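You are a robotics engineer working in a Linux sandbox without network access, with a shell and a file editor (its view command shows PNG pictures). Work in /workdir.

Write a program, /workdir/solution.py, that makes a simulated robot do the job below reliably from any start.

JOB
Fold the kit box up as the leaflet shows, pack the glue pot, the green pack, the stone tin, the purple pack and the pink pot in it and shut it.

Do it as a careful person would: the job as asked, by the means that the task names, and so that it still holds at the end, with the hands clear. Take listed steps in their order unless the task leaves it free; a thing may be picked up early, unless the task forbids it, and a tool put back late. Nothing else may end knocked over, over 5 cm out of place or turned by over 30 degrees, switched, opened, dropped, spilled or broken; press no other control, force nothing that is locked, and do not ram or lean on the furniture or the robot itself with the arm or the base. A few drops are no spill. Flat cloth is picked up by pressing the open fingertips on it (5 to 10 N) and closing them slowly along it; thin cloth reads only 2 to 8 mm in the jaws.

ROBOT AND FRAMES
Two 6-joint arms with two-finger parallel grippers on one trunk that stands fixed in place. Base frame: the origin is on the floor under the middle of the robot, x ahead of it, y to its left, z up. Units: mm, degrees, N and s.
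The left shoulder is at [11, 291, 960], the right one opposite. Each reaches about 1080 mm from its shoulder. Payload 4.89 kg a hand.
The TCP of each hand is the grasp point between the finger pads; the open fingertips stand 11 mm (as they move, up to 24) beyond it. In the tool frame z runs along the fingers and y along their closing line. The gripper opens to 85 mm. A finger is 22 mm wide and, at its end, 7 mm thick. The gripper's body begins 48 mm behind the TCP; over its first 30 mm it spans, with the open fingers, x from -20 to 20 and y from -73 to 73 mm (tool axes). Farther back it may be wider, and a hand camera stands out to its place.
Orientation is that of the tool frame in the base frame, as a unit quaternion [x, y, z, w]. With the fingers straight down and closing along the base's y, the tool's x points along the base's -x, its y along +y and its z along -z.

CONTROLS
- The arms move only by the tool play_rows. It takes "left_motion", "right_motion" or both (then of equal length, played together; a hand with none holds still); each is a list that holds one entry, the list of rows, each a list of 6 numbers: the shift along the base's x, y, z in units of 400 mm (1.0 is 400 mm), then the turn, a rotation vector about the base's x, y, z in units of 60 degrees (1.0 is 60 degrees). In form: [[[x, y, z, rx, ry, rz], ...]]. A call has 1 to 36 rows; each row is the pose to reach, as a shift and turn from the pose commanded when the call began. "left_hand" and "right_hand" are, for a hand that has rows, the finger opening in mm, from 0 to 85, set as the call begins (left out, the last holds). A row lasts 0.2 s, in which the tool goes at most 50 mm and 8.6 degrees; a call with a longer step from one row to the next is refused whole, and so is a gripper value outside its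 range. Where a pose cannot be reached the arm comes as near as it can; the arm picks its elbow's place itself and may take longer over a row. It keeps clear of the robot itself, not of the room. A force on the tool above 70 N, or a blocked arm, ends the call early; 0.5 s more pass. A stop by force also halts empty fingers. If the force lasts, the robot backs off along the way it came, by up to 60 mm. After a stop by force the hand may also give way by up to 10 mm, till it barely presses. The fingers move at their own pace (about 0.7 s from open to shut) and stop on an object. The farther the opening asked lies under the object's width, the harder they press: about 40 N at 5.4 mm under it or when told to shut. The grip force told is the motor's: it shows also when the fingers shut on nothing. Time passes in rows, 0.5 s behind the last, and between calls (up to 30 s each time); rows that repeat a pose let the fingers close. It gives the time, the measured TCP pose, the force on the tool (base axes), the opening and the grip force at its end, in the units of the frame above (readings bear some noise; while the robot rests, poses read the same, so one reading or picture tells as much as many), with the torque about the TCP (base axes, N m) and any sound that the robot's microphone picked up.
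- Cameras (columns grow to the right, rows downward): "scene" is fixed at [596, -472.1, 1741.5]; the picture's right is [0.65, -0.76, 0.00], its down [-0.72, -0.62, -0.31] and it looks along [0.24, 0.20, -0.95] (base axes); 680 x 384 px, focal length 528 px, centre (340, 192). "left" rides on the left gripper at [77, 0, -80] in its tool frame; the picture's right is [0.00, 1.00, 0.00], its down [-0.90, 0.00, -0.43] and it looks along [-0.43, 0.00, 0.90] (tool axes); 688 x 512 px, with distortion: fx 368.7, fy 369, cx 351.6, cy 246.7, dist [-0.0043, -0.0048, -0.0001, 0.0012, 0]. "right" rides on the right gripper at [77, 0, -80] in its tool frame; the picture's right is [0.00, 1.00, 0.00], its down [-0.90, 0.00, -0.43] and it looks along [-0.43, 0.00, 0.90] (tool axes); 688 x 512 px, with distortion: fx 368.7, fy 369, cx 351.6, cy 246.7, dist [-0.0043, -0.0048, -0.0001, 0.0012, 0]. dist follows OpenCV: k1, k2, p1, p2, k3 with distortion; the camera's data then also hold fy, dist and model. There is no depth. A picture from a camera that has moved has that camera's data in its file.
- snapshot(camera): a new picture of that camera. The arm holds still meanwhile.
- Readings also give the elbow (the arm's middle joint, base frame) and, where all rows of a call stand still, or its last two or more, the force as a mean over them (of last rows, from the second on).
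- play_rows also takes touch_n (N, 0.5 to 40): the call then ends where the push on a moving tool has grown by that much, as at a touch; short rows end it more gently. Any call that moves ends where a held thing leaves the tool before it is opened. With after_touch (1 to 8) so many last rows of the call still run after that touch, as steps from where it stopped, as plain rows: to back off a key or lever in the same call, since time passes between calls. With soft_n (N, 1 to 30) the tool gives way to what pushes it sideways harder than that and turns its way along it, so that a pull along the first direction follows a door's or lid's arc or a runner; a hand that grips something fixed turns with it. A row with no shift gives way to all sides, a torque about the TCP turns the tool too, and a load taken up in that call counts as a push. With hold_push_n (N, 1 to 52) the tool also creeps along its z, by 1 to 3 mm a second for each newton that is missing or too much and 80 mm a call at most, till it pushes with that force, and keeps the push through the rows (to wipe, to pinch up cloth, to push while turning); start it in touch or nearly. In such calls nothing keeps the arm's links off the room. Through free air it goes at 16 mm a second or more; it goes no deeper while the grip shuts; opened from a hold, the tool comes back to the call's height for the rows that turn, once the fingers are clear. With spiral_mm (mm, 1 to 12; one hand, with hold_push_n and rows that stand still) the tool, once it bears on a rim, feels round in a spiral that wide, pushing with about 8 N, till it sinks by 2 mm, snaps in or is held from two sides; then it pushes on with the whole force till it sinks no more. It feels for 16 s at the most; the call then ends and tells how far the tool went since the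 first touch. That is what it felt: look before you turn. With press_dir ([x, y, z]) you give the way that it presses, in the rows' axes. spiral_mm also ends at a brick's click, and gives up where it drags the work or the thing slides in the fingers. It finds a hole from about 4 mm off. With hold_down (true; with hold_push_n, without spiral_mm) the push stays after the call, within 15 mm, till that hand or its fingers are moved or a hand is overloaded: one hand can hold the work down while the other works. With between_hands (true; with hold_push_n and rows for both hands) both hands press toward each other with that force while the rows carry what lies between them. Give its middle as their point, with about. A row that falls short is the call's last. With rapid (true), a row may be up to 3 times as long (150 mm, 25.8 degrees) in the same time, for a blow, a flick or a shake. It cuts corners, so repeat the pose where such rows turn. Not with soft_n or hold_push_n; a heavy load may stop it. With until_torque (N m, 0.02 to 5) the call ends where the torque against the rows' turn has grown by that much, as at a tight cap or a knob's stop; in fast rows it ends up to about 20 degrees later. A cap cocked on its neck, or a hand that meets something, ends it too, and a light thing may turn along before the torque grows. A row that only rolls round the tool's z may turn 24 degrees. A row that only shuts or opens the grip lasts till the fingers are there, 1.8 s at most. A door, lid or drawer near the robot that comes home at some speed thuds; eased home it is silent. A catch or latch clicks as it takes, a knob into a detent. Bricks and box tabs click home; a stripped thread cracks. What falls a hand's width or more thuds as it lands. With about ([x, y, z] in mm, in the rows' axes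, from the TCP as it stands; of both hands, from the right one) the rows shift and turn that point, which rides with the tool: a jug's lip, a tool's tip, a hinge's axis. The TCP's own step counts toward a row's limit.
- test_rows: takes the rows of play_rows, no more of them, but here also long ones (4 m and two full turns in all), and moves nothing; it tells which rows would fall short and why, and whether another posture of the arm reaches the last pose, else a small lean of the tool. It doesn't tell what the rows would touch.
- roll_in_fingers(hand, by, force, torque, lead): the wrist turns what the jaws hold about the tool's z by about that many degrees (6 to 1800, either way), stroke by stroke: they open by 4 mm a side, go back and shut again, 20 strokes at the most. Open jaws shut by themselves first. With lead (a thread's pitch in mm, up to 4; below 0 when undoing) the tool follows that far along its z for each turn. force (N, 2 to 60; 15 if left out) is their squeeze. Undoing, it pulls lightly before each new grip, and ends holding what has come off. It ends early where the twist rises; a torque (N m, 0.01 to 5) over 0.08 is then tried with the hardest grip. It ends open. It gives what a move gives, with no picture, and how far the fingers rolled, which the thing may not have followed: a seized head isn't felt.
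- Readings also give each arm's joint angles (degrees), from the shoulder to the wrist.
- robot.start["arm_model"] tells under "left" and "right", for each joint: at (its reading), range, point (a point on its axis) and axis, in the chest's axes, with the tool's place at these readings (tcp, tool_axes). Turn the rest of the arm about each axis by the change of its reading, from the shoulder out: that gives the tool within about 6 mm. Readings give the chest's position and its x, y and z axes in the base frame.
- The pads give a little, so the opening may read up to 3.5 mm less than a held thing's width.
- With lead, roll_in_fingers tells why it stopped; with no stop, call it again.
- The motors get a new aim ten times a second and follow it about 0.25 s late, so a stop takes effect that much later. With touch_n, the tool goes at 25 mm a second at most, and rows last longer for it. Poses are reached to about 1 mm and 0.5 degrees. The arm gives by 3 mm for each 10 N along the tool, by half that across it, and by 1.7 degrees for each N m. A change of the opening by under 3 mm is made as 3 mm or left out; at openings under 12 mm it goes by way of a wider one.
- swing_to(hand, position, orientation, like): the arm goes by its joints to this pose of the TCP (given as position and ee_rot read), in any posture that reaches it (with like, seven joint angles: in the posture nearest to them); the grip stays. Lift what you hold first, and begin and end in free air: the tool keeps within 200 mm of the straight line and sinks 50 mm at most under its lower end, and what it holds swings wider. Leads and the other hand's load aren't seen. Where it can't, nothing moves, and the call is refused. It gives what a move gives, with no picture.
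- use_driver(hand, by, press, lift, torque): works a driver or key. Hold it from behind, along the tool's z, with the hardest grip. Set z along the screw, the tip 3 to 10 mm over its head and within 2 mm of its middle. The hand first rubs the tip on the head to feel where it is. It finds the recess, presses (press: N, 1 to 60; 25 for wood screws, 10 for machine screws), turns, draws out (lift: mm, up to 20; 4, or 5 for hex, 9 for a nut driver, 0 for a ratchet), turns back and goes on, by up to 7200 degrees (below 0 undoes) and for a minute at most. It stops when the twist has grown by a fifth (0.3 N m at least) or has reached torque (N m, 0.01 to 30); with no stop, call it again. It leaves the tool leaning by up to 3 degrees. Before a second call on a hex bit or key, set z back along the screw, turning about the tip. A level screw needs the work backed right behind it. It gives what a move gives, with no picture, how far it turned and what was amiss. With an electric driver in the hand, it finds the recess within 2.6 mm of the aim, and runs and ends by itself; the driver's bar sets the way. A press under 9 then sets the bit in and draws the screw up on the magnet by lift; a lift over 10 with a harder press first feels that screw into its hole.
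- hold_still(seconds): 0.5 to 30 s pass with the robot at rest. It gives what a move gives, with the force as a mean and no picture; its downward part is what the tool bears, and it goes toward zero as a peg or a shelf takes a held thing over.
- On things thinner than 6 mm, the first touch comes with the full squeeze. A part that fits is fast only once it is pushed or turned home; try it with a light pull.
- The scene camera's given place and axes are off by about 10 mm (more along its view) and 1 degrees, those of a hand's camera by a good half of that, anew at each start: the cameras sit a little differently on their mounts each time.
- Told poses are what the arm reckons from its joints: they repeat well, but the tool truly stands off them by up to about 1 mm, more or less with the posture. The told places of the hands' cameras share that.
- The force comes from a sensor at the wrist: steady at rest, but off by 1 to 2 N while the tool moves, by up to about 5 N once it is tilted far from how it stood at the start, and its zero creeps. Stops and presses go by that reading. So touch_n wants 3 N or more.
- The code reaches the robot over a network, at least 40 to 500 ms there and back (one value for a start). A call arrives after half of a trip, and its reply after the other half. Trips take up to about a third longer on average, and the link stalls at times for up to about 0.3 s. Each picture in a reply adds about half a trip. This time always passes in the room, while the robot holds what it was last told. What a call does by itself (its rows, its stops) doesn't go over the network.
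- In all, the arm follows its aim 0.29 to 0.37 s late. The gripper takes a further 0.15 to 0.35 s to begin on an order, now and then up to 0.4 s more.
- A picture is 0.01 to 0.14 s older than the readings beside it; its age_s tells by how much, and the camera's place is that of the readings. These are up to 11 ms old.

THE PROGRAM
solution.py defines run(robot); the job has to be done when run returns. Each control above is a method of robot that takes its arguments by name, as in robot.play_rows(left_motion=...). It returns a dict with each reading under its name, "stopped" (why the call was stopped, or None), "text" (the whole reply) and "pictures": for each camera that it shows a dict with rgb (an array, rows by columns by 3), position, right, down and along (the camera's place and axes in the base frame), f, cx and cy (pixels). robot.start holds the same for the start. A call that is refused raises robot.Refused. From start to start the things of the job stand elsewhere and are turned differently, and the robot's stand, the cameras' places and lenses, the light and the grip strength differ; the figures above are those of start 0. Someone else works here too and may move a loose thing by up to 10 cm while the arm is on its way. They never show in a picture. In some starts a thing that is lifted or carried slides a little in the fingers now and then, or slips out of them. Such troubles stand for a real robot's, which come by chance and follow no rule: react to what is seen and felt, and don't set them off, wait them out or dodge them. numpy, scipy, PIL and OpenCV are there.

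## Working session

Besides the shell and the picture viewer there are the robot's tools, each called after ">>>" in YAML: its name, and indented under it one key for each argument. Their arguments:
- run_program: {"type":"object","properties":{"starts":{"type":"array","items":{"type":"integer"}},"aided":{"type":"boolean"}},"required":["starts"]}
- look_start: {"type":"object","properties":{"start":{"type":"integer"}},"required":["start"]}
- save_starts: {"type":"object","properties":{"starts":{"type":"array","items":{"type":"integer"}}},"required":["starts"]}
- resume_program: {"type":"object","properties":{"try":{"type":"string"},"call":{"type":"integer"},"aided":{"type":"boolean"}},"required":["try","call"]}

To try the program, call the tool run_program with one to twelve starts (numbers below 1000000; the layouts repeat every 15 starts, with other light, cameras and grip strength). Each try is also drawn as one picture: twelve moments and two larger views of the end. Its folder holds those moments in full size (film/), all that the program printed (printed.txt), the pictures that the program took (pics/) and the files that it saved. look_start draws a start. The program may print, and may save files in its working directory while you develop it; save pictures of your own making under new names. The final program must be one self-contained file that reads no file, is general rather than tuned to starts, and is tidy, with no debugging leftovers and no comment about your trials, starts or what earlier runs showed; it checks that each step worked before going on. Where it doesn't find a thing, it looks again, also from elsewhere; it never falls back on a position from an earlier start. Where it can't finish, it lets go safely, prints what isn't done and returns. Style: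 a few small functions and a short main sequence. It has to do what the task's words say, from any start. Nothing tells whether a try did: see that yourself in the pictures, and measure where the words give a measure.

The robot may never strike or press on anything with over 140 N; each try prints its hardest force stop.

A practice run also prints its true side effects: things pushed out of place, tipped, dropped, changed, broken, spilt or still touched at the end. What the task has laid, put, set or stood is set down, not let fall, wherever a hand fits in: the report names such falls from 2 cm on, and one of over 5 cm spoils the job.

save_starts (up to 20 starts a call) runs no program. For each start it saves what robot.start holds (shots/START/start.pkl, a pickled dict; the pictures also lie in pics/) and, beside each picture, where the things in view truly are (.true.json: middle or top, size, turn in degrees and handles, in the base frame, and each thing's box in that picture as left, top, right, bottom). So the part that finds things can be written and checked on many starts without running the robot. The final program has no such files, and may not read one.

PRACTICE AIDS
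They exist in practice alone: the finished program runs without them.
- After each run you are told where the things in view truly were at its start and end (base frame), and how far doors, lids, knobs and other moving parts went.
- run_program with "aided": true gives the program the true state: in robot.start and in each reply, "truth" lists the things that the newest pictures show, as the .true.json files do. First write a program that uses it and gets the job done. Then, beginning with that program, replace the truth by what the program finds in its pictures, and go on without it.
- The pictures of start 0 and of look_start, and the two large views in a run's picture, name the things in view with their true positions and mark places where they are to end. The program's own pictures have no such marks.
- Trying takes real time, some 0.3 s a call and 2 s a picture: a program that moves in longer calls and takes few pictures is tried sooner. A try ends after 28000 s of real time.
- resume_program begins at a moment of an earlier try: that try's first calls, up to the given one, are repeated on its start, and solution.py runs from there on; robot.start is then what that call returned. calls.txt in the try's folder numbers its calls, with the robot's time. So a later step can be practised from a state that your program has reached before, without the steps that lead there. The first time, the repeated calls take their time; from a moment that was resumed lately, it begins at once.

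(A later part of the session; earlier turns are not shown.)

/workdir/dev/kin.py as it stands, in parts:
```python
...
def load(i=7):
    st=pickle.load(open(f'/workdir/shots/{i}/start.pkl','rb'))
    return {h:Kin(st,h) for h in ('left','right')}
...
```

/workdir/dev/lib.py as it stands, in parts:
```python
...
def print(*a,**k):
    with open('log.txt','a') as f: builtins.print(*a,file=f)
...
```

>>> run_program:
  starts: [18,19,25,29,17,20,23,15]
  aided: true

```text
start 18: the program ran to its end; ended at 161 s after 84 calls; force stops 0; side effects: none; picture: runs/035_start18/film.png
truly, at the start (base frame, mm): kit box middle [736.0, -182.0, 741.0], turned 153.0 degrees; glue pot middle [965.0, -32.0, 756.0], turned 46.0 degrees; kit box inside top [735.0, -184.0, 742.0], turned 153.0 degrees; green pack middle [975.0, -115.0, 750.0], turned 52.0 degrees; stone tin middle [906.0, -282.0, 750.0], turned -88.0 degrees; purple pack middle [970.0, -288.0, 751.0], turned 150.0 degrees; pink pot middle [944.0, -360.0, 753.0], turned 118.0 degrees; kit box right front ear middle [684.0, -36.0, 741.0], turned to -0.0 degrees (shut 90.0, open 0.0); brown tray middle [730.0, 153.0, 751.0], turned -90.0 degrees; kit box right side middle [636.0, -131.0, 741.0], turned to -0.0 degrees (shut 90.0, open 0.0); kit box right lid wing middle [548.0, -326.0, 741.0], turned to 0.0 degrees (shut 90.0, open 0.0); kit box inner wall middle [811.0, -36.0, 741.0], turned to -0.0 degrees (shut 90.0, open 0.0); kit box wall top middle [798.0, -61.0, 741.0], turned to -0.0 degrees (shut 90.0, open 0.0); kit box lid flap middle [597.0, -457.0, 741.0], turned to 0.0 degrees (shut 90.0, open 0.0); kit box front wall middle [785.0, -87.0, 741.0], turned to -0.0 degrees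 (shut 90.0, open 0.0); kit box lid middle [641.0, -369.0, 741.0], turned to -0.0 degrees (shut 90.0, open 0.0)
truly, at the end (base frame, mm): kit box middle [699.0, -201.0, 741.0], turned 161.0 degrees; glue pot middle [965.0, -32.0, 756.0], turned 46.0 degrees; kit box inside top [698.0, -203.0, 742.0], turned 161.0 degrees; green pack middle [975.0, -114.0, 750.0], turned 52.0 degrees; stone tin middle [906.0, -282.0, 750.0], turned -88.0 degrees; purple pack middle [970.0, -288.0, 751.0], turned 150.0 degrees; pink pot middle [944.0, -360.0, 753.0], turned 119.0 degrees; kit box left back ear middle [771.0, -338.0, 741.0], turned to 0.0 degrees (shut 90.0, open 0.0); kit box left side middle [805.0, -237.0, 741.0], turned to 0.0 degrees (shut 90.0, open 0.0); box leaflet middle [1149.0, -224.0, 873.0], turned -98.0 degrees; kit box left lid wing middle [728.0, -436.0, 741.0], turned to 0.0 degrees (shut 90.0, open 0.0); kit box left front ear middle [839.0, -136.0, 741.0], turned to 0.0 degrees (shut 90.0, open 0.0); ring stand middle [757.0, 296.0, 763.0], turned 0.0 degrees; kit box back wall middle [664.0, -303.0, 741.0], turned to 0.0 degrees (shut 90.0, open 0.0); brown tray middle [730.0, 153.0, 751.0], turned -90.0 degrees; kit box lid middle [632.0, -400.0, 741.0], turned to -0.0 degrees (shut 90.0, open 0.0)
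truly, parts that move: kit box right front ear turns from 90 (shut) to 0 (open) degrees: -0 at the start, -0 to -0 on the way, 0 at the end; kit box right side turns from 90 (shut) to 0 (open) degrees: -0 at the start, -0 to 0.1 on the way, 0.1 at the end; kit box right lid wing turns from 90 (shut) to 0 (open) degrees: 0 at the start, 0 to 0 on the way, 0 at the end; kit box inner wall turns from 90 (shut) to 0 (open) degrees: -0 at the start, -0 to -0 on the way, -0 at the end; kit box wall top turns from 90 (shut) to 0 (open) degrees: -0 at the start, -0 to -0 on the way, -0 at the end; kit box lid flap turns from 90 (shut) to 0 (open) degrees: 0 at the start, 0 to 0 on the way, 0 at the end; kit box front wall turns from 90 (shut) to 0 (open) degrees: -0 at the start, -0 to -0 on the way, 0 at the end; kit box lid turns from 90 (shut) to 0 (open) degrees: -0 at the start, -0 to -0 on the way, -0 at the end

start 19: the program ran to its end; ended at 173 s after 85 calls; force stops 0; side effects: none; picture: runs/035_start19/film.png
truly, at the start (base frame, mm): kit box middle [796.0, -148.0, 741.0], turned -179.0 degrees; glue pot middle [978.0, -110.0, 756.0], turned -5.0 degrees; kit box inside top [796.0, -150.0, 742.0], turned -179.0 degrees; green pack middle [992.0, -183.0, 750.0], turned -29.0 degrees; stone tin middle [996.0, -259.0, 750.0], turned -61.0 degrees; purple pack middle [1024.0, -17.0, 751.0], turned -59.0 degrees; pink pot middle [962.0, -466.0, 753.0], turned -77.0 degrees; kit box right lid wing middle [696.0, -363.0, 741.0], turned to 0.0 degrees (shut 90.0, open 0.0); kit box right back ear middle [685.0, -256.0, 741.0], turned to 0.0 degrees (shut 90.0, open 0.0); brown tray middle [730.0, 153.0, 751.0], turned -90.0 degrees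; kit box lid middle [799.0, -358.0, 741.0], turned to 0.0 degrees (shut 90.0, open 0.0); kit box right front ear middle [682.0, -43.0, 741.0], turned to -0.0 degrees (shut 90.0, open 0.0); kit box lid flap middle [800.0, -456.0, 741.0], turned to 0.0 degrees (shut 90.0, open 0.0); kit box back wall middle [797.0, -255.0, 741.0], turned to -0.0 degrees (shut 90.0, open 0.0); kit box right side middle [683.0, -150.0, 741.0], turned to -0.0 degrees (shut 90.0, open 0.0); kit box inner wall middle [793.0, 17.0, 741.0], turned to -0.0 degrees (shut 90.0, open 0.0)
truly, at the end (base frame, mm): kit box middle [704.0, -198.0, 741.0], turned -177.0 degrees; glue pot middle [946.0, -115.0, 756.0], turned -12.0 degrees; kit box inside top [704.0, -199.0, 742.0], turned -177.0 degrees; green pack middle [992.0, -183.0, 750.0], turned -29.0 degrees; stone tin middle [996.0, -259.0, 750.0], turned -61.0 degrees; purple pack middle [1024.0, -17.0, 751.0], turned -59.0 degrees; pink pot middle [962.0, -467.0, 753.0], turned -78.0 degrees; kit box left lid wing middle [818.0, -404.0, 741.0], turned to 0.0 degrees (shut 90.0, open 0.0); kit box left back ear middle [822.0, -297.0, 741.0], turned to 0.0 degrees (shut 90.0, open 0.0); box leaflet middle [1164.0, -279.0, 873.0], turned -93.0 degrees; kit box lid middle [716.0, -407.0, 741.0], turned to -0.0 degrees (shut 90.0, open 0.0); kit box lid flap middle [721.0, -505.0, 741.0], turned to 0.0 degrees (shut 90.0, open 0.0); ring stand middle [757.0, 296.0, 763.0], turned 0.0 degrees; kit box back wall middle [710.0, -304.0, 741.0], turned to 0.0 degrees (shut 90.0, open 0.0); kit box left side middle [816.0, -191.0, 741.0], turned to 0.0 degrees (shut 90.0, open 0.0); brown tray middle [730.0, 153.0, 751.0], turned -90.0 degrees
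truly, parts that move: kit box right lid wing turns from 90 (shut) to 0 (open) degrees: 0 at the start, 0 to 0 on the way, 0 at the end; kit box right back ear turns from 90 (shut) to 0 (open) degrees: 0 at the start, 0 to 0 on the way, 0 at the end; kit box lid turns from 90 (shut) to 0 (open) degrees: 0 at the start, 0 to 0 on the way, -0 at the end; kit box right front ear turns from 90 (shut) to 0 (open) degrees: -0 at the start, -0 to -0 on the way, 0 at the end; kit box lid flap turns from 90 (shut) to 0 (open) degrees: 0 at the start, 0 to 0 on the way, 0 at the end; kit box back wall turns from 90 (shut) to 0 (open) degrees: -0 at the start, -0 to -0 on the way, 0 at the end; kit box right side turns from 90 (shut) to 0 (open) degrees: -0 at the start, -0 to 0.1 on the way, 0.1 at the end; kit box inner wall turns from 90 (shut) to 0 (open) degrees: -0 at the start, -0 to -0 on the way, 0 at the end

start 25: the program ran to its end; ended at 161 s after 84 calls; force stops 0; side effects: none; picture: runs/035_start25/film.png
truly, at the start (base frame, mm): kit box middle [777.0, -263.0, 741.0], turned -158.0 degrees; glue pot middle [941.0, -4.0, 756.0], turned 103.0 degrees; kit box inside top [777.0, -264.0, 742.0], turned -158.0 degrees; green pack middle [992.0, -283.0, 750.0], turned 76.0 degrees; stone tin middle [821.0, -39.0, 750.0], turned -67.0 degrees; purple pack middle [975.0, -107.0, 751.0], turned 5.0 degrees; pink pot middle [1002.0, -207.0, 753.0], turned 132.0 degrees; kit box right side middle [672.0, -305.0, 741.0], turned to -0.0 degrees (shut 90.0, open 0.0); kit box right back ear middle [713.0, -403.0, 741.0], turned to 0.0 degrees (shut 90.0, open 0.0); brown tray middle [730.0, 153.0, 751.0], turned -90.0 degrees; kit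 box right front ear middle [633.0, -206.0, 741.0], turned to -0.0 degrees (shut 90.0, open 0.0); kit box right lid wing middle [762.0, -499.0, 741.0], turned to 0.0 degrees (shut 90.0, open 0.0); kit box inner wall middle [715.0, -110.0, 741.0], turned to -0.0 degrees (shut 90.0, open 0.0); kit box wall top middle [726.0, -136.0, 741.0], turned to -0.0 degrees (shut 90.0, open 0.0); kit box back wall middle [817.0, -362.0, 741.0], turned to -0.0 degrees (shut 90.0, open 0.0); kit box front wall middle [737.0, -163.0, 741.0], turned to -0.0 degrees (shut 90.0, open 0.0)
truly, at the end (base frame, mm): kit box middle [705.0, -226.0, 741.0], turned -166.0 degrees; glue pot middle [941.0, -4.0, 756.0], turned 104.0 degrees; kit box inside top [706.0, -228.0, 743.0], turned -166.0 degrees; green pack middle [992.0, -282.0, 750.0], turned 76.0 degrees; stone tin middle [820.0, -39.0, 750.0], turned -67.0 degrees; purple pack middle [889.0, -66.0, 751.0], turned 6.0 degrees; pink pot middle [1002.0, -207.0, 753.0], turned 132.0 degrees; kit box left side middle [815.0, -199.0, 741.0], turned to 0.0 degrees (shut 90.0, open 0.0); kit box left back ear middle [840.0, -302.0, 741.0], turned to 0.1 degrees (shut 90.0, open 0.0); box leaflet middle [1163.0, -324.0, 873.0], turned -91.0 degrees; kit box left front ear middle [788.0, -95.0, 741.0], turned to 0.0 degrees (shut 90.0, open 0.0); kit box left lid wing middle [857.0, -408.0, 741.0], turned to 0.0 degrees (shut 90.0, open 0.0); kit box back wall middle [731.0, -330.0, 741.0], turned to -0.0 degrees (shut 90.0, open 0.0); ring stand middle [757.0, 296.0, 763.0], turned 0.0 degrees; brown tray middle [730.0, 153.0, 751.0], turned -90.0 degrees; kit box front wall middle [679.0, -122.0, 741.0], turned to 0.0 degrees (shut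 90.0, open 0.0)
truly, parts that move: kit box right side turns from 90 (shut) to 0 (open) degrees: -0 at the start, -0 to 0.1 on the way, 0.1 at the end; kit box right back ear turns from 90 (shut) to 0 (open) degrees: 0 at the start, 0 to 0.1 on the way, 0.1 at the end; kit box right front ear turns from 90 (shut) to 0 (open) degrees: -0 at the start, -0 to -0 on the way, 0 at the end; kit box right lid wing turns from 90 (shut) to 0 (open) degrees: 0 at the start, 0 to 0 on the way, 0 at the end; kit box inner wall turns from 90 (shut) to 0 (open) degrees: -0 at the start, -0 to -0 on the way, -0 at the end; kit box wall top turns from 90 (shut) to 0 (open) degrees: -0 at the start, -0 to -0 on the way, 0 at the end; kit box back wall turns from 90 (shut) to 0 (open) degrees: -0 at the start, -0 to -0 on the way, -0 at the end; kit box front wall turns from 90 (shut) to 0 (open) degrees: -0 at the start, -0 to -0 on the way, 0 at the end

start 29: the program ran to its end; ended at 151 s after 84 calls; force stops 0; side effects: none; picture: runs/035_start29/film.png
truly, at the start (base frame, mm): kit box middle [750.0, -212.0, 741.0], turned 147.0 degrees; glue pot middle [1012.0, -112.0, 756.0], turned -71.0 degrees; kit box inside top [749.0, -213.0, 742.0], turned 147.0 degrees; green pack middle [985.0, -199.0, 750.0], turned -19.0 degrees; stone tin middle [912.0, -374.0, 750.0], turned -151.0 degrees; purple pack middle [1000.0, -293.0, 751.0], turned 125.0 degrees; pink pot middle [1012.0, -427.0, 753.0], turned -122.0 degrees; brown tray middle [730.0, 153.0, 751.0], turned -90.0 degrees; kit box right lid wing middle [547.0, -333.0, 741.0], turned to 0.0 degrees (shut 90.0, open 0.0); kit box right front ear middle [715.0, -61.0, 741.0], turned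 to -0.0 degrees (shut 90.0, open 0.0); kit box lid flap middle [581.0, -469.0, 741.0], turned to 0.0 degrees (shut 90.0, open 0.0); ring stand middle [757.0, 296.0, 763.0], turned 0.0 degrees; kit box lid middle [635.0, -387.0, 741.0], turned to -0.0 degrees (shut 90.0, open 0.0); kit box right back ear middle [598.0, -239.0, 741.0], turned to 0.0 degrees (shut 90.0, open 0.0); kit box right side middle [656.0, -150.0, 741.0], turned to -0.0 degrees (shut 90.0, open 0.0); kit box inner wall middle [841.0, -75.0, 741.0], turned to -0.0 degrees (shut 90.0, open 0.0)
truly, at the end (base frame, mm): kit box middle [714.0, -212.0, 741.0], turned 154.0 degrees; glue pot middle [1012.0, -114.0, 756.0], turned -72.0 degrees; kit box inside top [713.0, -213.0, 743.0], turned 154.0 degrees; green pack middle [985.0, -200.0, 750.0], turned -19.0 degrees; stone tin middle [972.0, -362.0, 750.0], turned -151.0 degrees; purple pack middle [1001.0, -294.0, 751.0], turned 125.0 degrees; pink pot middle [1011.0, -428.0, 753.0], turned -122.0 degrees; box leaflet middle [1162.0, -314.0, 873.0], turned -87.0 degrees; kit box left back ear middle [767.0, -357.0, 741.0], turned to 0.0 degrees (shut 90.0, open 0.0); kit box left side middle [814.0, -262.0, 741.0], turned to 0.0 degrees (shut 90.0, open 0.0); ring stand middle [757.0, 296.0, 763.0], turned 0.0 degrees; kit box left front ear middle [862.0, -166.0, 741.0], turned to 0.0 degrees (shut 90.0, open 0.0); kit box left lid wing middle [711.0, -448.0, 741.0], turned to 0.0 degrees (shut 90.0, open 0.0); brown tray middle [730.0, 153.0, 751.0], turned -90.0 degrees; kit box back wall middle [666.0, -308.0, 741.0], turned to -0.0 degrees (shut 90.0, open 0.0); kit box lid middle [621.0, -399.0, 741.0], turned to 0.0 degrees (shut 90.0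, open 0.0)
truly, parts that move: kit box right lid wing turns from 90 (shut) to 0 (open) degrees: 0 at the start, 0 to 0 on the way, 0 at the end; kit box right front ear turns from 90 (shut) to 0 (open) degrees: -0 at the start, -0 to -0 on the way, 0 at the end; kit box lid flap turns from 90 (shut) to 0 (open) degrees: 0 at the start, 0 to 0 on the way, 0 at the end; kit box lid turns from 90 (shut) to 0 (open) degrees: -0 at the start, -0 to -0 on the way, 0 at the end; kit box right back ear turns from 90 (shut) to 0 (open) degrees: 0 at the start, 0 to 0 on the way, 0 at the end; kit box right side turns from 90 (shut) to 0 (open) degrees: -0 at the start, -0 to 0.1 on the way, 0.1 at the end; kit box inner wall turns from 90 (shut) to 0 (open) degrees: -0 at the start, -0 to -0 on the way, 0 at the end; kit box back wall turns from 90 (shut) to 0 (open) degrees: -0 at the start, -0 to -0 on the way, -0 at the end

start 17: the program ran to its end; ended at 142 s after 84 calls; force stops 0; side effects: none; picture: runs/035_start17/film.png
truly, at the start (base frame, mm): kit box middle [739.0, -256.0, 741.0], turned -168.0 degrees; glue pot middle [997.0, -195.0, 756.0], turned -175.0 degrees; kit box inside top [740.0, -257.0, 742.0], turned -168.0 degrees; green pack middle [911.0, -133.0, 750.0], turned -86.0 degrees; stone tin middle [928.0, -232.0, 750.0], turned 154.0 degrees; purple pack middle [977.0, -355.0, 751.0], turned 47.0 degrees; pink pot middle [965.0, -437.0, 753.0], turned -93.0 degrees; kit box right back ear middle [651.0, -383.0, 741.0], turned to 0.0 degrees (shut 90.0, open 0.0); kit box right lid wing middle [683.0, -485.0, 741.0], turned to 0.0 degrees (shut 90.0, open 0.0); kit box right side middle [629.0, -279.0, 741.0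], turned to 0.0 degrees (shut 90.0, open 0.0); brown tray middle [730.0, 103.0, 751.0], turned -90.0 degrees; kit box back wall middle [762.0, -360.0, 741.0], turned to -0.0 degrees (shut 90.0, open 0.0); kit box lid middle [783.0, -461.0, 741.0], turned to 0.0 degrees (shut 90.0, open 0.0); kit box right front ear middle [607.0, -174.0, 741.0], turned to -0.0 degrees (shut 90.0, open 0.0); ring stand middle [757.0, 247.0, 763.0], turned 0.0 degrees; kit box inner wall middle [705.0, -95.0, 741.0], turned to -0.0 degrees (shut 90.0, open 0.0)
truly, at the end (base frame, mm): kit box middle [704.0, -258.0, 741.0], turned -172.0 degrees; glue pot middle [998.0, -196.0, 756.0], turned -175.0 degrees; kit box inside top [705.0, -260.0, 743.0], turned -172.0 degrees; green pack middle [912.0, -134.0, 750.0], turned -86.0 degrees; stone tin middle [928.0, -232.0, 750.0], turned 154.0 degrees; purple pack middle [976.0, -355.0, 751.0], turned 47.0 degrees; pink pot middle [965.0, -438.0, 753.0], turned -93.0 degrees; kit box left lid wing middle [835.0, -455.0, 741.0], turned to 0.0 degrees (shut 90.0, open 0.0); kit box left back ear middle [830.0, -348.0, 741.0], turned to 0.0 degrees (shut 90.0, open 0.0); box leaflet middle [1153.0, -277.0, 873.0], turned -86.0 degrees; kit box lid middle [733.0, -466.0, 741.0], turned to 0.0 degrees (shut 90.0, open 0.0); kit box left side middle [816.0, -243.0, 741.0], turned to 0.0 degrees (shut 90.0, open 0.0); kit box lid flap middle [747.0, -563.0, 741.0], turned to 0.0 degrees (shut 90.0, open 0.0); kit box back wall middle [719.0, -364.0, 741.0], turned to -0.0 degrees (shut 90.0, open 0.0); ring stand middle [757.0, 247.0, 763.0], turned 0.0 degrees; brown tray middle [730.0, 103.0, 751.0], turned -90.0 degrees
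truly, parts that move: kit box right back ear turns from 90 (shut) to 0 (open) degrees: 0 at the start, 0 to 0 on the way, 0 at the end; kit box right lid wing turns from 90 (shut) to 0 (open) degrees: 0 at the start, 0 to 0 on the way, 0 at the end; kit box right side turns from 90 (shut) to 0 (open) degrees: 0 at the start, 0 to 0 on the way, 0 at the end; kit box back wall turns from 90 (shut) to 0 (open) degrees: -0 at the start, -0 to -0 on the way, -0 at the end; kit box lid turns from 90 (shut) to 0 (open) degrees: 0 at the start, 0 to 0 on the way, 0 at the end; kit box right front ear turns from 90 (shut) to 0 (open) degrees: -0 at the start, -0 to -0 on the way, 0 at the end; kit box inner wall turns from 90 (shut) to 0 (open) degrees: -0 at the start, -0 to -0 on the way, -0 at the end; kit box lid flap turns from 90 (shut) to 0 (open) degrees: 0 at the start, 0 to 0 on the way, 0 at the end

start 20: the program ran to its end; ended at 154 s after 84 calls; force stops 0; side effects: none; picture: runs/035_start20/film.png
truly, at the start (base frame, mm): kit box middle [772.0, -244.0, 741.0], turned 175.0 degrees; glue pot middle [980.0, -159.0, 756.0], turned -105.0 degrees; kit box inside top [772.0, -245.0, 742.0], turned 175.0 degrees; green pack middle [974.0, -265.0, 750.0], turned -84.0 degrees; stone tin middle [1004.0, -399.0, 750.0], turned -106.0 degrees; purple pack middle [838.0, 7.0, 751.0], turned -62.0 degrees; pink pot middle [947.0, -470.0, 753.0], turned 86.0 degrees; kit box right back ear middle [651.0, -339.0, 741.0], turned to 0.0 degrees (shut 90.0, open 0.0); kit box right side middle [660.0, -233.0, 741.0], turned to -0.0 degrees (shut 90.0, open 0.0); brown tray middle [730.0, 153.0, 751.0], turned -90.0 degrees; kit box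 right lid wing middle [650.0, -446.0, 741.0], turned to 0.0 degrees (shut 90.0, open 0.0); kit box right front ear middle [671.0, -127.0, 741.0], turned to -0.0 degrees (shut 90.0, open 0.0); kit box inner wall middle [788.0, -80.0, 741.0], turned to -0.0 degrees (shut 90.0, open 0.0); kit box back wall middle [762.0, -350.0, 741.0], turned to -0.0 degrees (shut 90.0, open 0.0); kit box wall top middle [785.0, -108.0, 741.0], turned to -0.0 degrees (shut 90.0, open 0.0); kit box front wall middle [782.0, -137.0, 741.0], turned to -0.0 degrees (shut 90.0, open 0.0)
truly, at the end (base frame, mm): kit box middle [702.0, -213.0, 741.0], turned -179.0 degrees; glue pot middle [981.0, -159.0, 756.0], turned -105.0 degrees; kit box inside top [702.0, -214.0, 743.0], turned -179.0 degrees; green pack middle [975.0, -265.0, 750.0], turned -84.0 degrees; stone tin middle [1004.0, -399.0, 750.0], turned -105.0 degrees; purple pack middle [838.0, 8.0, 751.0], turned -62.0 degrees; pink pot middle [947.0, -469.0, 753.0], turned 86.0 degrees; kit box left lid wing middle [808.0, -424.0, 741.0], turned to 0.0 degrees (shut 90.0, open 0.0); kit box left back ear middle [816.0, -318.0, 741.0], turned to 0.0 degrees (shut 90.0, open 0.0); kit box lid middle [706.0, -422.0, 741.0], turned to -0.0 degrees (shut 90.0, open 0.0); box leaflet middle [1159.0, -288.0, 873.0], turned -87.0 degrees; kit box lid flap middle [707.0, -521.0, 741.0], turned to 0.0 degrees (shut 90.0, open 0.0); kit box left side middle [815.0, -211.0, 741.0], turned to 0.0 degrees (shut 90.0, open 0.0); kit box back wall middle [704.0, -320.0, 741.0], turned to 0.0 degrees (shut 90.0, open 0.0); ring stand middle [757.0, 296.0, 763.0], turned 0.0 degrees; brown tray middle [730.0, 153.0, 751.0], turned -90.0 degrees
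truly, parts that move: kit box right back ear turns from 90 (shut) to 0 (open) degrees: 0 at the start, 0 to 0 on the way, 0 at the end; kit box right side turns from 90 (shut) to 0 (open) degrees: -0 at the start, -0 to -0 on the way, 0 at the end; kit box right lid wing turns from 90 (shut) to 0 (open) degrees: 0 at the start, 0 to 0 on the way, 0 at the end; kit box right front ear turns from 90 (shut) to 0 (open) degrees: -0 at the start, -0 to -0 on the way, 0 at the end; kit box inner wall turns from 90 (shut) to 0 (open) degrees: -0 at the start, -0 to -0 on the way, -0 at the end; kit box back wall turns from 90 (shut) to 0 (open) degrees: -0 at the start, -0 to -0 on the way, 0 at the end; kit box wall top turns from 90 (shut) to 0 (open) degrees: -0 at the start, -0 to -0 on the way, -0 at the end; kit box front wall turns from 90 (shut) to 0 (open) degrees: -0 at the start, -0 to 0.1 on the way, 0.1 at the end

start 23: the program ran to its end; ended at 146 s after 84 calls; force stops 0; side effects: none; picture: runs/035_start23/film.png
truly, at the start (base frame, mm): kit box middle [770.0, -181.0, 741.0], turned -179.0 degrees; glue pot middle [998.0, -252.0, 756.0], turned -6.0 degrees; kit box inside top [770.0, -183.0, 742.0], turned -179.0 degrees; green pack middle [976.0, -12.0, 750.0], turned -26.0 degrees; stone tin middle [972.0, -166.0, 750.0], turned -90.0 degrees; purple pack middle [991.0, -424.0, 751.0], turned -84.0 degrees; pink pot middle [924.0, -481.0, 753.0], turned 131.0 degrees; brown tray middle [730.0, 153.0, 751.0], turned -90.0 degrees; kit box right back ear middle [661.0, -290.0, 741.0], turned to 0.0 degrees (shut 90.0, open 0.0); kit box right front ear middle [656.0, -77.0, 741.0], turned to -0.0 degrees (shut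 90.0, open 0.0); kit box right lid wing middle [673.0, -397.0, 741.0], turned to 0.0 degrees (shut 90.0, open 0.0); kit box right side middle [658.0, -184.0, 741.0], turned to -0.0 degrees (shut 90.0, open 0.0); kit box inner wall middle [767.0, -16.0, 741.0], turned to -0.0 degrees (shut 90.0, open 0.0); kit box wall top middle [767.0, -45.0, 741.0], turned to -0.0 degrees (shut 90.0, open 0.0); ring stand middle [757.0, 296.0, 763.0], turned 0.0 degrees; kit box front wall middle [768.0, -74.0, 741.0], turned to -0.0 degrees (shut 90.0, open 0.0)
truly, at the end (base frame, mm): kit box middle [704.0, -202.0, 741.0], turned -177.0 degrees; glue pot middle [998.0, -252.0, 756.0], turned -6.0 degrees; kit box inside top [704.0, -203.0, 743.0], turned -177.0 degrees; green pack middle [975.0, -12.0, 750.0], turned -26.0 degrees; stone tin middle [972.0, -166.0, 750.0], turned -90.0 degrees; purple pack middle [991.0, -424.0, 751.0], turned -64.0 degrees; pink pot middle [924.0, -482.0, 753.0], turned 131.0 degrees; kit box left lid wing middle [817.0, -410.0, 741.0], turned to 0.0 degrees (shut 90.0, open 0.0); kit box left back ear middle [821.0, -303.0, 741.0], turned to 0.0 degrees (shut 90.0, open 0.0); kit box lid middle [714.0, -411.0, 741.0], turned to -0.0 degrees (shut 90.0, open 0.0); kit box lid flap middle [719.0, -509.0, 741.0], turned to 0.0 degrees (shut 90.0, open 0.0); box leaflet middle [1148.0, -366.0, 873.0], turned -91.0 degrees; kit box back wall middle [709.0, -309.0, 741.0], turned to -0.0 degrees (shut 90.0, open 0.0); kit box left side middle [816.0, -196.0, 741.0], turned to 0.0 degrees (shut 90.0, open 0.0); ring stand middle [757.0, 296.0, 763.0], turned 0.0 degrees; kit box right lid wing middle [612.0, -420.0, 741.0], turned to 0.0 degrees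 (shut 90.0, open 0.0)
truly, parts that move: kit box right back ear turns from 90 (shut) to 0 (open) degrees: 0 at the start, 0 to 0 on the way, 0 at the end; kit box right front ear turns from 90 (shut) to 0 (open) degrees: -0 at the start, -0 to -0 on the way, 0 at the end; kit box right lid wing turns from 90 (shut) to 0 (open) degrees: 0 at the start, 0 to 0 on the way, 0 at the end; kit box right side turns from 90 (shut) to 0 (open) degrees: -0 at the start, -0 to 0.1 on the way, 0.1 at the end; kit box inner wall turns from 90 (shut) to 0 (open) degrees: -0 at the start, -0 to -0 on the way, -0 at the end; kit box wall top turns from 90 (shut) to 0 (open) degrees: -0 at the start, -0 to -0 on the way, -0 at the end; kit box front wall turns from 90 (shut) to 0 (open) degrees: -0 at the start, -0 to -0 on the way, 0 at the end; kit box back wall turns from 90 (shut) to 0 (open) degrees: -0 at the start, -0 to -0 on the way, -0 at the end

start 15: the program ran to its end; ended at 150 s after 84 calls; force stops 0; side effects: none; picture: runs/035_start15/film.png
truly, at the start (base frame, mm): kit box middle [731.0, -222.0, 741.0], turned -167.0 degrees; glue pot middle [976.0, -88.0, 756.0], turned 174.0 degrees; kit box inside top [731.0, -224.0, 742.0], turned -167.0 degrees; green pack middle [1012.0, -204.0, 750.0], turned -21.0 degrees; stone tin middle [952.0, -333.0, 750.0], turned -36.0 degrees; purple pack middle [1007.0, -447.0, 751.0], turned -92.0 degrees; pink pot middle [1024.0, -365.0, 753.0], turned -96.0 degrees; brown tray middle [730.0, 153.0, 751.0], turned -90.0 degrees; kit box inner wall middle [693.0, -62.0, 741.0], turned to -0.0 degrees (shut 90.0, open 0.0); kit box wall top middle [700.0, -90.0, 741.0], turned to -0.0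 degrees (shut 90.0, open 0.0); kit box front wall middle [706.0, -118.0, 741.0], turned to -0.0 degrees (shut 90.0, open 0.0); kit box right front ear middle [597.0, -144.0, 741.0], turned to -0.0 degrees (shut 90.0, open 0.0); kit box left front ear middle [816.0, -92.0, 741.0], turned to -0.0 degrees (shut 90.0, open 0.0); ring stand middle [757.0, 296.0, 763.0], turned 0.0 degrees; kit box right back ear middle [646.0, -351.0, 741.0], turned to 0.0 degrees (shut 90.0, open 0.0); kit box right side middle [621.0, -248.0, 741.0], turned to 0.0 degrees (shut 90.0, open 0.0)
truly, at the end (base frame, mm): kit box middle [703.0, -214.0, 741.0], turned -171.0 degrees; glue pot middle [976.0, -88.0, 756.0], turned 174.0 degrees; kit box inside top [703.0, -215.0, 743.0], turned -171.0 degrees; green pack middle [1013.0, -204.0, 750.0], turned -21.0 degrees; stone tin middle [952.0, -333.0, 750.0], turned -35.0 degrees; purple pack middle [1007.0, -447.0, 751.0], turned -93.0 degrees; pink pot middle [1024.0, -365.0, 753.0], turned -96.0 degrees; box leaflet middle [1166.0, -350.0, 873.0], turned -90.0 degrees; kit box left lid wing middle [838.0, -408.0, 741.0], turned to 0.0 degrees (shut 90.0, open 0.0); kit box left back ear middle [831.0, -301.0, 741.0], turned to 0.0 degrees (shut 90.0, open 0.0); kit box left side middle [814.0, -196.0, 741.0], turned to 0.0 degrees (shut 90.0, open 0.0); kit box lid middle [736.0, -421.0, 741.0], turned to -0.0 degrees (shut 90.0, open 0.0); ring stand middle [757.0, 296.0, 763.0], turned 0.0 degrees; kit box back wall middle [720.0, -319.0, 741.0], turned to 0.0 degrees (shut 90.0, open 0.0); kit box lid flap middle [752.0, -518.0, 741.0], turned to 0.0 degrees (shut 90.0, open 0.0); brown tray middle [730.0, 153.0, 751.0], turned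 -90.0 degrees
truly, parts that move: kit box inner wall turns from 90 (shut) to 0 (open) degrees: -0 at the start, -0 to -0 on the way, -0 at the end; kit box wall top turns from 90 (shut) to 0 (open) degrees: -0 at the start, -0 to -0 on the way, -0 at the end; kit box front wall turns from 90 (shut) to 0 (open) degrees: -0 at the start, -0 to -0 on the way, 0 at the end; kit box right front ear turns from 90 (shut) to 0 (open) degrees: -0 at the start, -0 to -0 on the way, 0 at the end; kit box left front ear turns from 90 (shut) to 0 (open) degrees: -0 at the start, -0 to -0 on the way, 0 at the end; kit box right back ear turns from 90 (shut) to 0 (open) degrees: 0 at the start, 0 to 0 on the way, 0 at the end; kit box right side turns from 90 (shut) to 0 (open) degrees: 0 at the start, 0 to 0 on the way, 0 at the end; kit box right lid wing turns from 90 (shut) to 0 (open) degrees: 0 at the start, 0 to 0 on the way, 0 at the end
```

```bash
cd /workdir; for r in runs/035*; do echo $r; grep -E "^T |MOVED|ERR|Error|stopped|reach|WALL-" $r/log.txt | cut -c1-170; done
```

```text
runs/035_start15
T 1798457491.0775015
T 1798457814.4829485
runs/035_start17
T 1798457491.748462
1 2s L[560.1 300.4 980.5] F[-0.6 -0.3 0.0] g85  WALL-5 |  @739,-256,741,12,t0
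73 123s R[965.0 -437.0 862.0] F[-0.3 -0.1 0.1] g56  WALL-22 | 
74 124s R[964.6 -437.0 862.2] F[-0.2 -0.5 0.7] g56  WALL-23 | 
76 126s R[964.7 -437.3 802.1] F[-0.1 -1.0 1.3] g56  WALL-23 | 
77 128s R[964.5 -437.2 772.0] F[-0.8 -0.8 0.9] g56  WALL-23 | 
78 130s R[964.5 -437.2 772.2] F[-0.9 -0.9 1.0] g34  WALL-23 | 
79 132s R[964.8 -437.2 831.5] F[-0.8 -0.4 0.8] g34  WALL-23 | 
80 135s R[964.8 -436.7 831.7] F[-0.3 -0.8 0.6] g34  WALL-23 | 
82 138s R[964.5 -437.2 772.4] F[-0.1 -0.5 1.8] g34  WALL-22 | 
83 140s R[964.5 -437.2 772.4] F[-0.3 -0.7 1.1] g48  WALL-23 | 
84 142s R[964.6 -437.1 861.6] F[-0.7 -0.9 0.0] g48  WALL-23 | 
T 1798457785.5633235
runs/035_start18
T 1798457467.201368
T 1798457803.0655801
runs/035_start19
T 1798457489.9598722
32 64s R[958.6 -110.1 839.3] F[0.1 -0.2 -0.7] g30 stopped in row 10 (right hand): the held thing left the tool  | 
T 1798457842.2174716
runs/035_start20
T 1798457488.9908638
T 1798457806.6598296
runs/035_start23
T 1798457466.687324
T 1798457779.7910025
runs/035_start25
T 1798457466.9345553
T 1798457805.430044
runs/035_start29
T 1798457466.85485
T 1798457787.9848533
```

```bash
cd /workdir
python - <<'EOF'
import pickle,glob,numpy as np
for r in sorted(glob.glob('/workdir/runs/035*')):
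    d=pickle.load(open(r+'/data.pkl','rb')); print(r[-8:])
    for n in ('glue pot','green pack','stone tin','purple pack','pink pot'):
        last=None; o=[]
        for i,(tag,p,t,s) in enumerate(d):
            if n in t:
                c=np.array(t[n]['centre'])
                if last is not None and np.linalg.norm(c[:2]-last[:2])>8 and not (tag=='held' and d[i-1][0]==n) and last[2]<770: o.append(f'{i}:{tag} {last}->{c} tilt{t[n]["tilt"]}')
                last=c
                if tag=='held' and d[i-1][0]==n: o.append(f"held dz={c[2]-s['right_position'][2]:.0f} tilt{t[n]['tilt']}")
        print('  ',n,*o)
EOF
grep -E "^(2[6-9]|3[0-6]) " runs/035_start19/log.txt | cut -c1-200; grep -E "^(5[6-9]|6[0-9]) |purple" runs/035_start25/log.txt | cut -c1-150
```

```text
_start15
   glue pot held dz=-24 tilt0
   green pack held dz=-21 tilt0
   stone tin held dz=-17 tilt0
   purple pack held dz=-19 tilt0
   pink pot held dz=-22 tilt0
_start17
   glue pot held dz=-25 tilt0
   green pack held dz=-17 tilt0
   stone tin held dz=-18 tilt0
   purple pack held dz=-17 tilt0
   pink pot held dz=-20 tilt0
_start18
   glue pot held dz=-25 tilt0
   green pack held dz=-20 tilt0
   stone tin held dz=-17 tilt0
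   purple pack held dz=-18 tilt0
   pink pot held dz=-20 tilt0
_start19
   glue pot held dz=-83 tilt0
   green pack held dz=-21 tilt0
   stone tin held dz=-19 tilt0
   purple pack held dz=-17 tilt0
   pink pot held dz=-21 tilt0
_start20
   glue pot held dz=-25 tilt0
   green pack held dz=-17 tilt0
   stone tin held dz=-20 tilt0
   purple pack held dz=-16 tilt0
   pink pot held dz=-22 tilt0
_start23
   glue pot held dz=-24 tilt0
   green pack held dz=-19 tilt0
   stone tin held dz=-18 tilt0
   purple pack held dz=-20 tilt0
   pink pot held dz=-21 tilt0
_start25
   glue pot held dz=-25 tilt0
   green pack held dz=-18 tilt0
   stone tin held dz=-17 tilt0
   purple pack held dz=-77 tilt0
   pink pot held dz=-21 tilt0
_start29
   glue pot held dz=-26 tilt0
   green pack held dz=-21 tilt0
   stone tin held dz=-77 tilt0
   purple pack held dz=-18 tilt0
   pink pot held dz=-21 tilt0
26 52s R[950.6 -109.8 867.8] F[0.3 -0.4 -1.0] g56   | 
28 54s R[966.2 -110.2 810.4] F[0.6 -0.1 -0.8] g56   | 
29 56s R[973.8 -110.1 781.0] F[-0.9 -0.7 -0.3] g56   | 
30 59s R[973.9 -110.0 781.1] F[-0.9 -0.5 -0.1] g34   | 
31 61s R[957.9 -110.2 838.7] F[0.5 -0.2 -0.8] g34   | 
32 64s R[958.6 -110.1 839.3] F[0.1 -0.2 -0.7] g30 stopped in row 10 (right hand): the held thing left the tool  | 
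33 65s R[958.7 -110.1 839.2] F[0.1 -0.4 -0.5] g30   | 
35 69s R[973.8 -110.0 781.3] F[0.1 -0.1 -0.9] g30   | 
36 71s R[973.8 -110.0 781.3] F[0.0 -0.2 -1.2] g48   | 
56 107s R[820.8 -39.0 826.9] F[0.4 -0.2 -0.5] g42   | 
58 110s R[821.0 -39.2 767.2] F[0.3 0.2 0.6] g42   | 
59 113s R[821.0 -39.2 767.2] F[0.6 -0.2 0.0] g56   | 
60 115s R[821.4 -38.9 856.8] F[0.7 -0.5 -0.7] g56   | 
purple pack [ 975. -107.  740.] 5.0 15.25 (5.0, 15, 32)
61 117s R[947.5 -109.4 857.0] F[0.9 -0.7 -0.9] g53   | 
62 118s R[947.5 -109.4 857.0] F[1.4 -1.0 -1.1] g53   | 
64 120s R[962.7 -108.0 799.7] F[1.4 -0.6 -0.7] g53   | 
65 122s R[970.8 -106.9 769.6] F[0.8 -1.0 -0.6] g53   | 
66 125s R[970.7 -106.9 769.5] F[0.9 -1.0 -0.5] g28   | 
67 127s R[954.9 -108.3 827.8] F[1.6 0.0 -0.5] g28   | 
68 130s R[955.1 -108.4 827.9] F[1.2 -0.9 -0.9] g28   | 
```

```bash
cd /workdir && python - <<'EOF'
import pickle,cv2,numpy as np
ims=[]
for s,tags in ((25,('purple pack',)),(29,('stone tin',)),(19,('glue pot',))):
    d=pickle.load(open(f'runs/035_start{s}/data.pkl','rb'))
    i=[k for k,x in enumerate(d) if x[0]==tags[0]][0]
    ims.append(np.vstack([cv2.resize(d[k][1]['rgb'],None,fx=.6,fy=.6,interpolation=cv2.INTER_AREA) for k in (i,i+1)]))
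cv2.imwrite('/tmp/a.png',np.hstack(ims)[:,:,::-1])
EOF
grep -A9 "^stone tin" runs/035_start29/log.txt | cut -c1-120
```

```text
stone tin [ 912. -374.  740.] -151.0 0.0 (0, 0, 42)
49 87s R[912.4 -372.9 857.6] F[0.5 0.2 -0.2] g64   | 
50 89s R[912.0 -373.9 857.7] F[0.8 0.3 -0.3] g64   | 
52 91s R[911.9 -373.8 797.3] F[0.5 0.8 0.0] g64   | 
53 93s R[911.7 -373.6 767.2] F[0.5 0.3 -0.3] g64   | 
54 95s R[911.7 -373.6 767.3] F[0.5 0.6 0.1] g38   | 
55 97s R[911.6 -373.9 826.9] F[0.7 0.2 -0.5] g38   | 
56 100s R[911.4 -373.8 826.9] F[0.5 0.6 0.2] g38   | 
held [972.0, -362.0, 750.0] -151.0 0
58 103s R[911.9 -374.5 766.8] F[0.3 0.5 0.1] g38   | 
```

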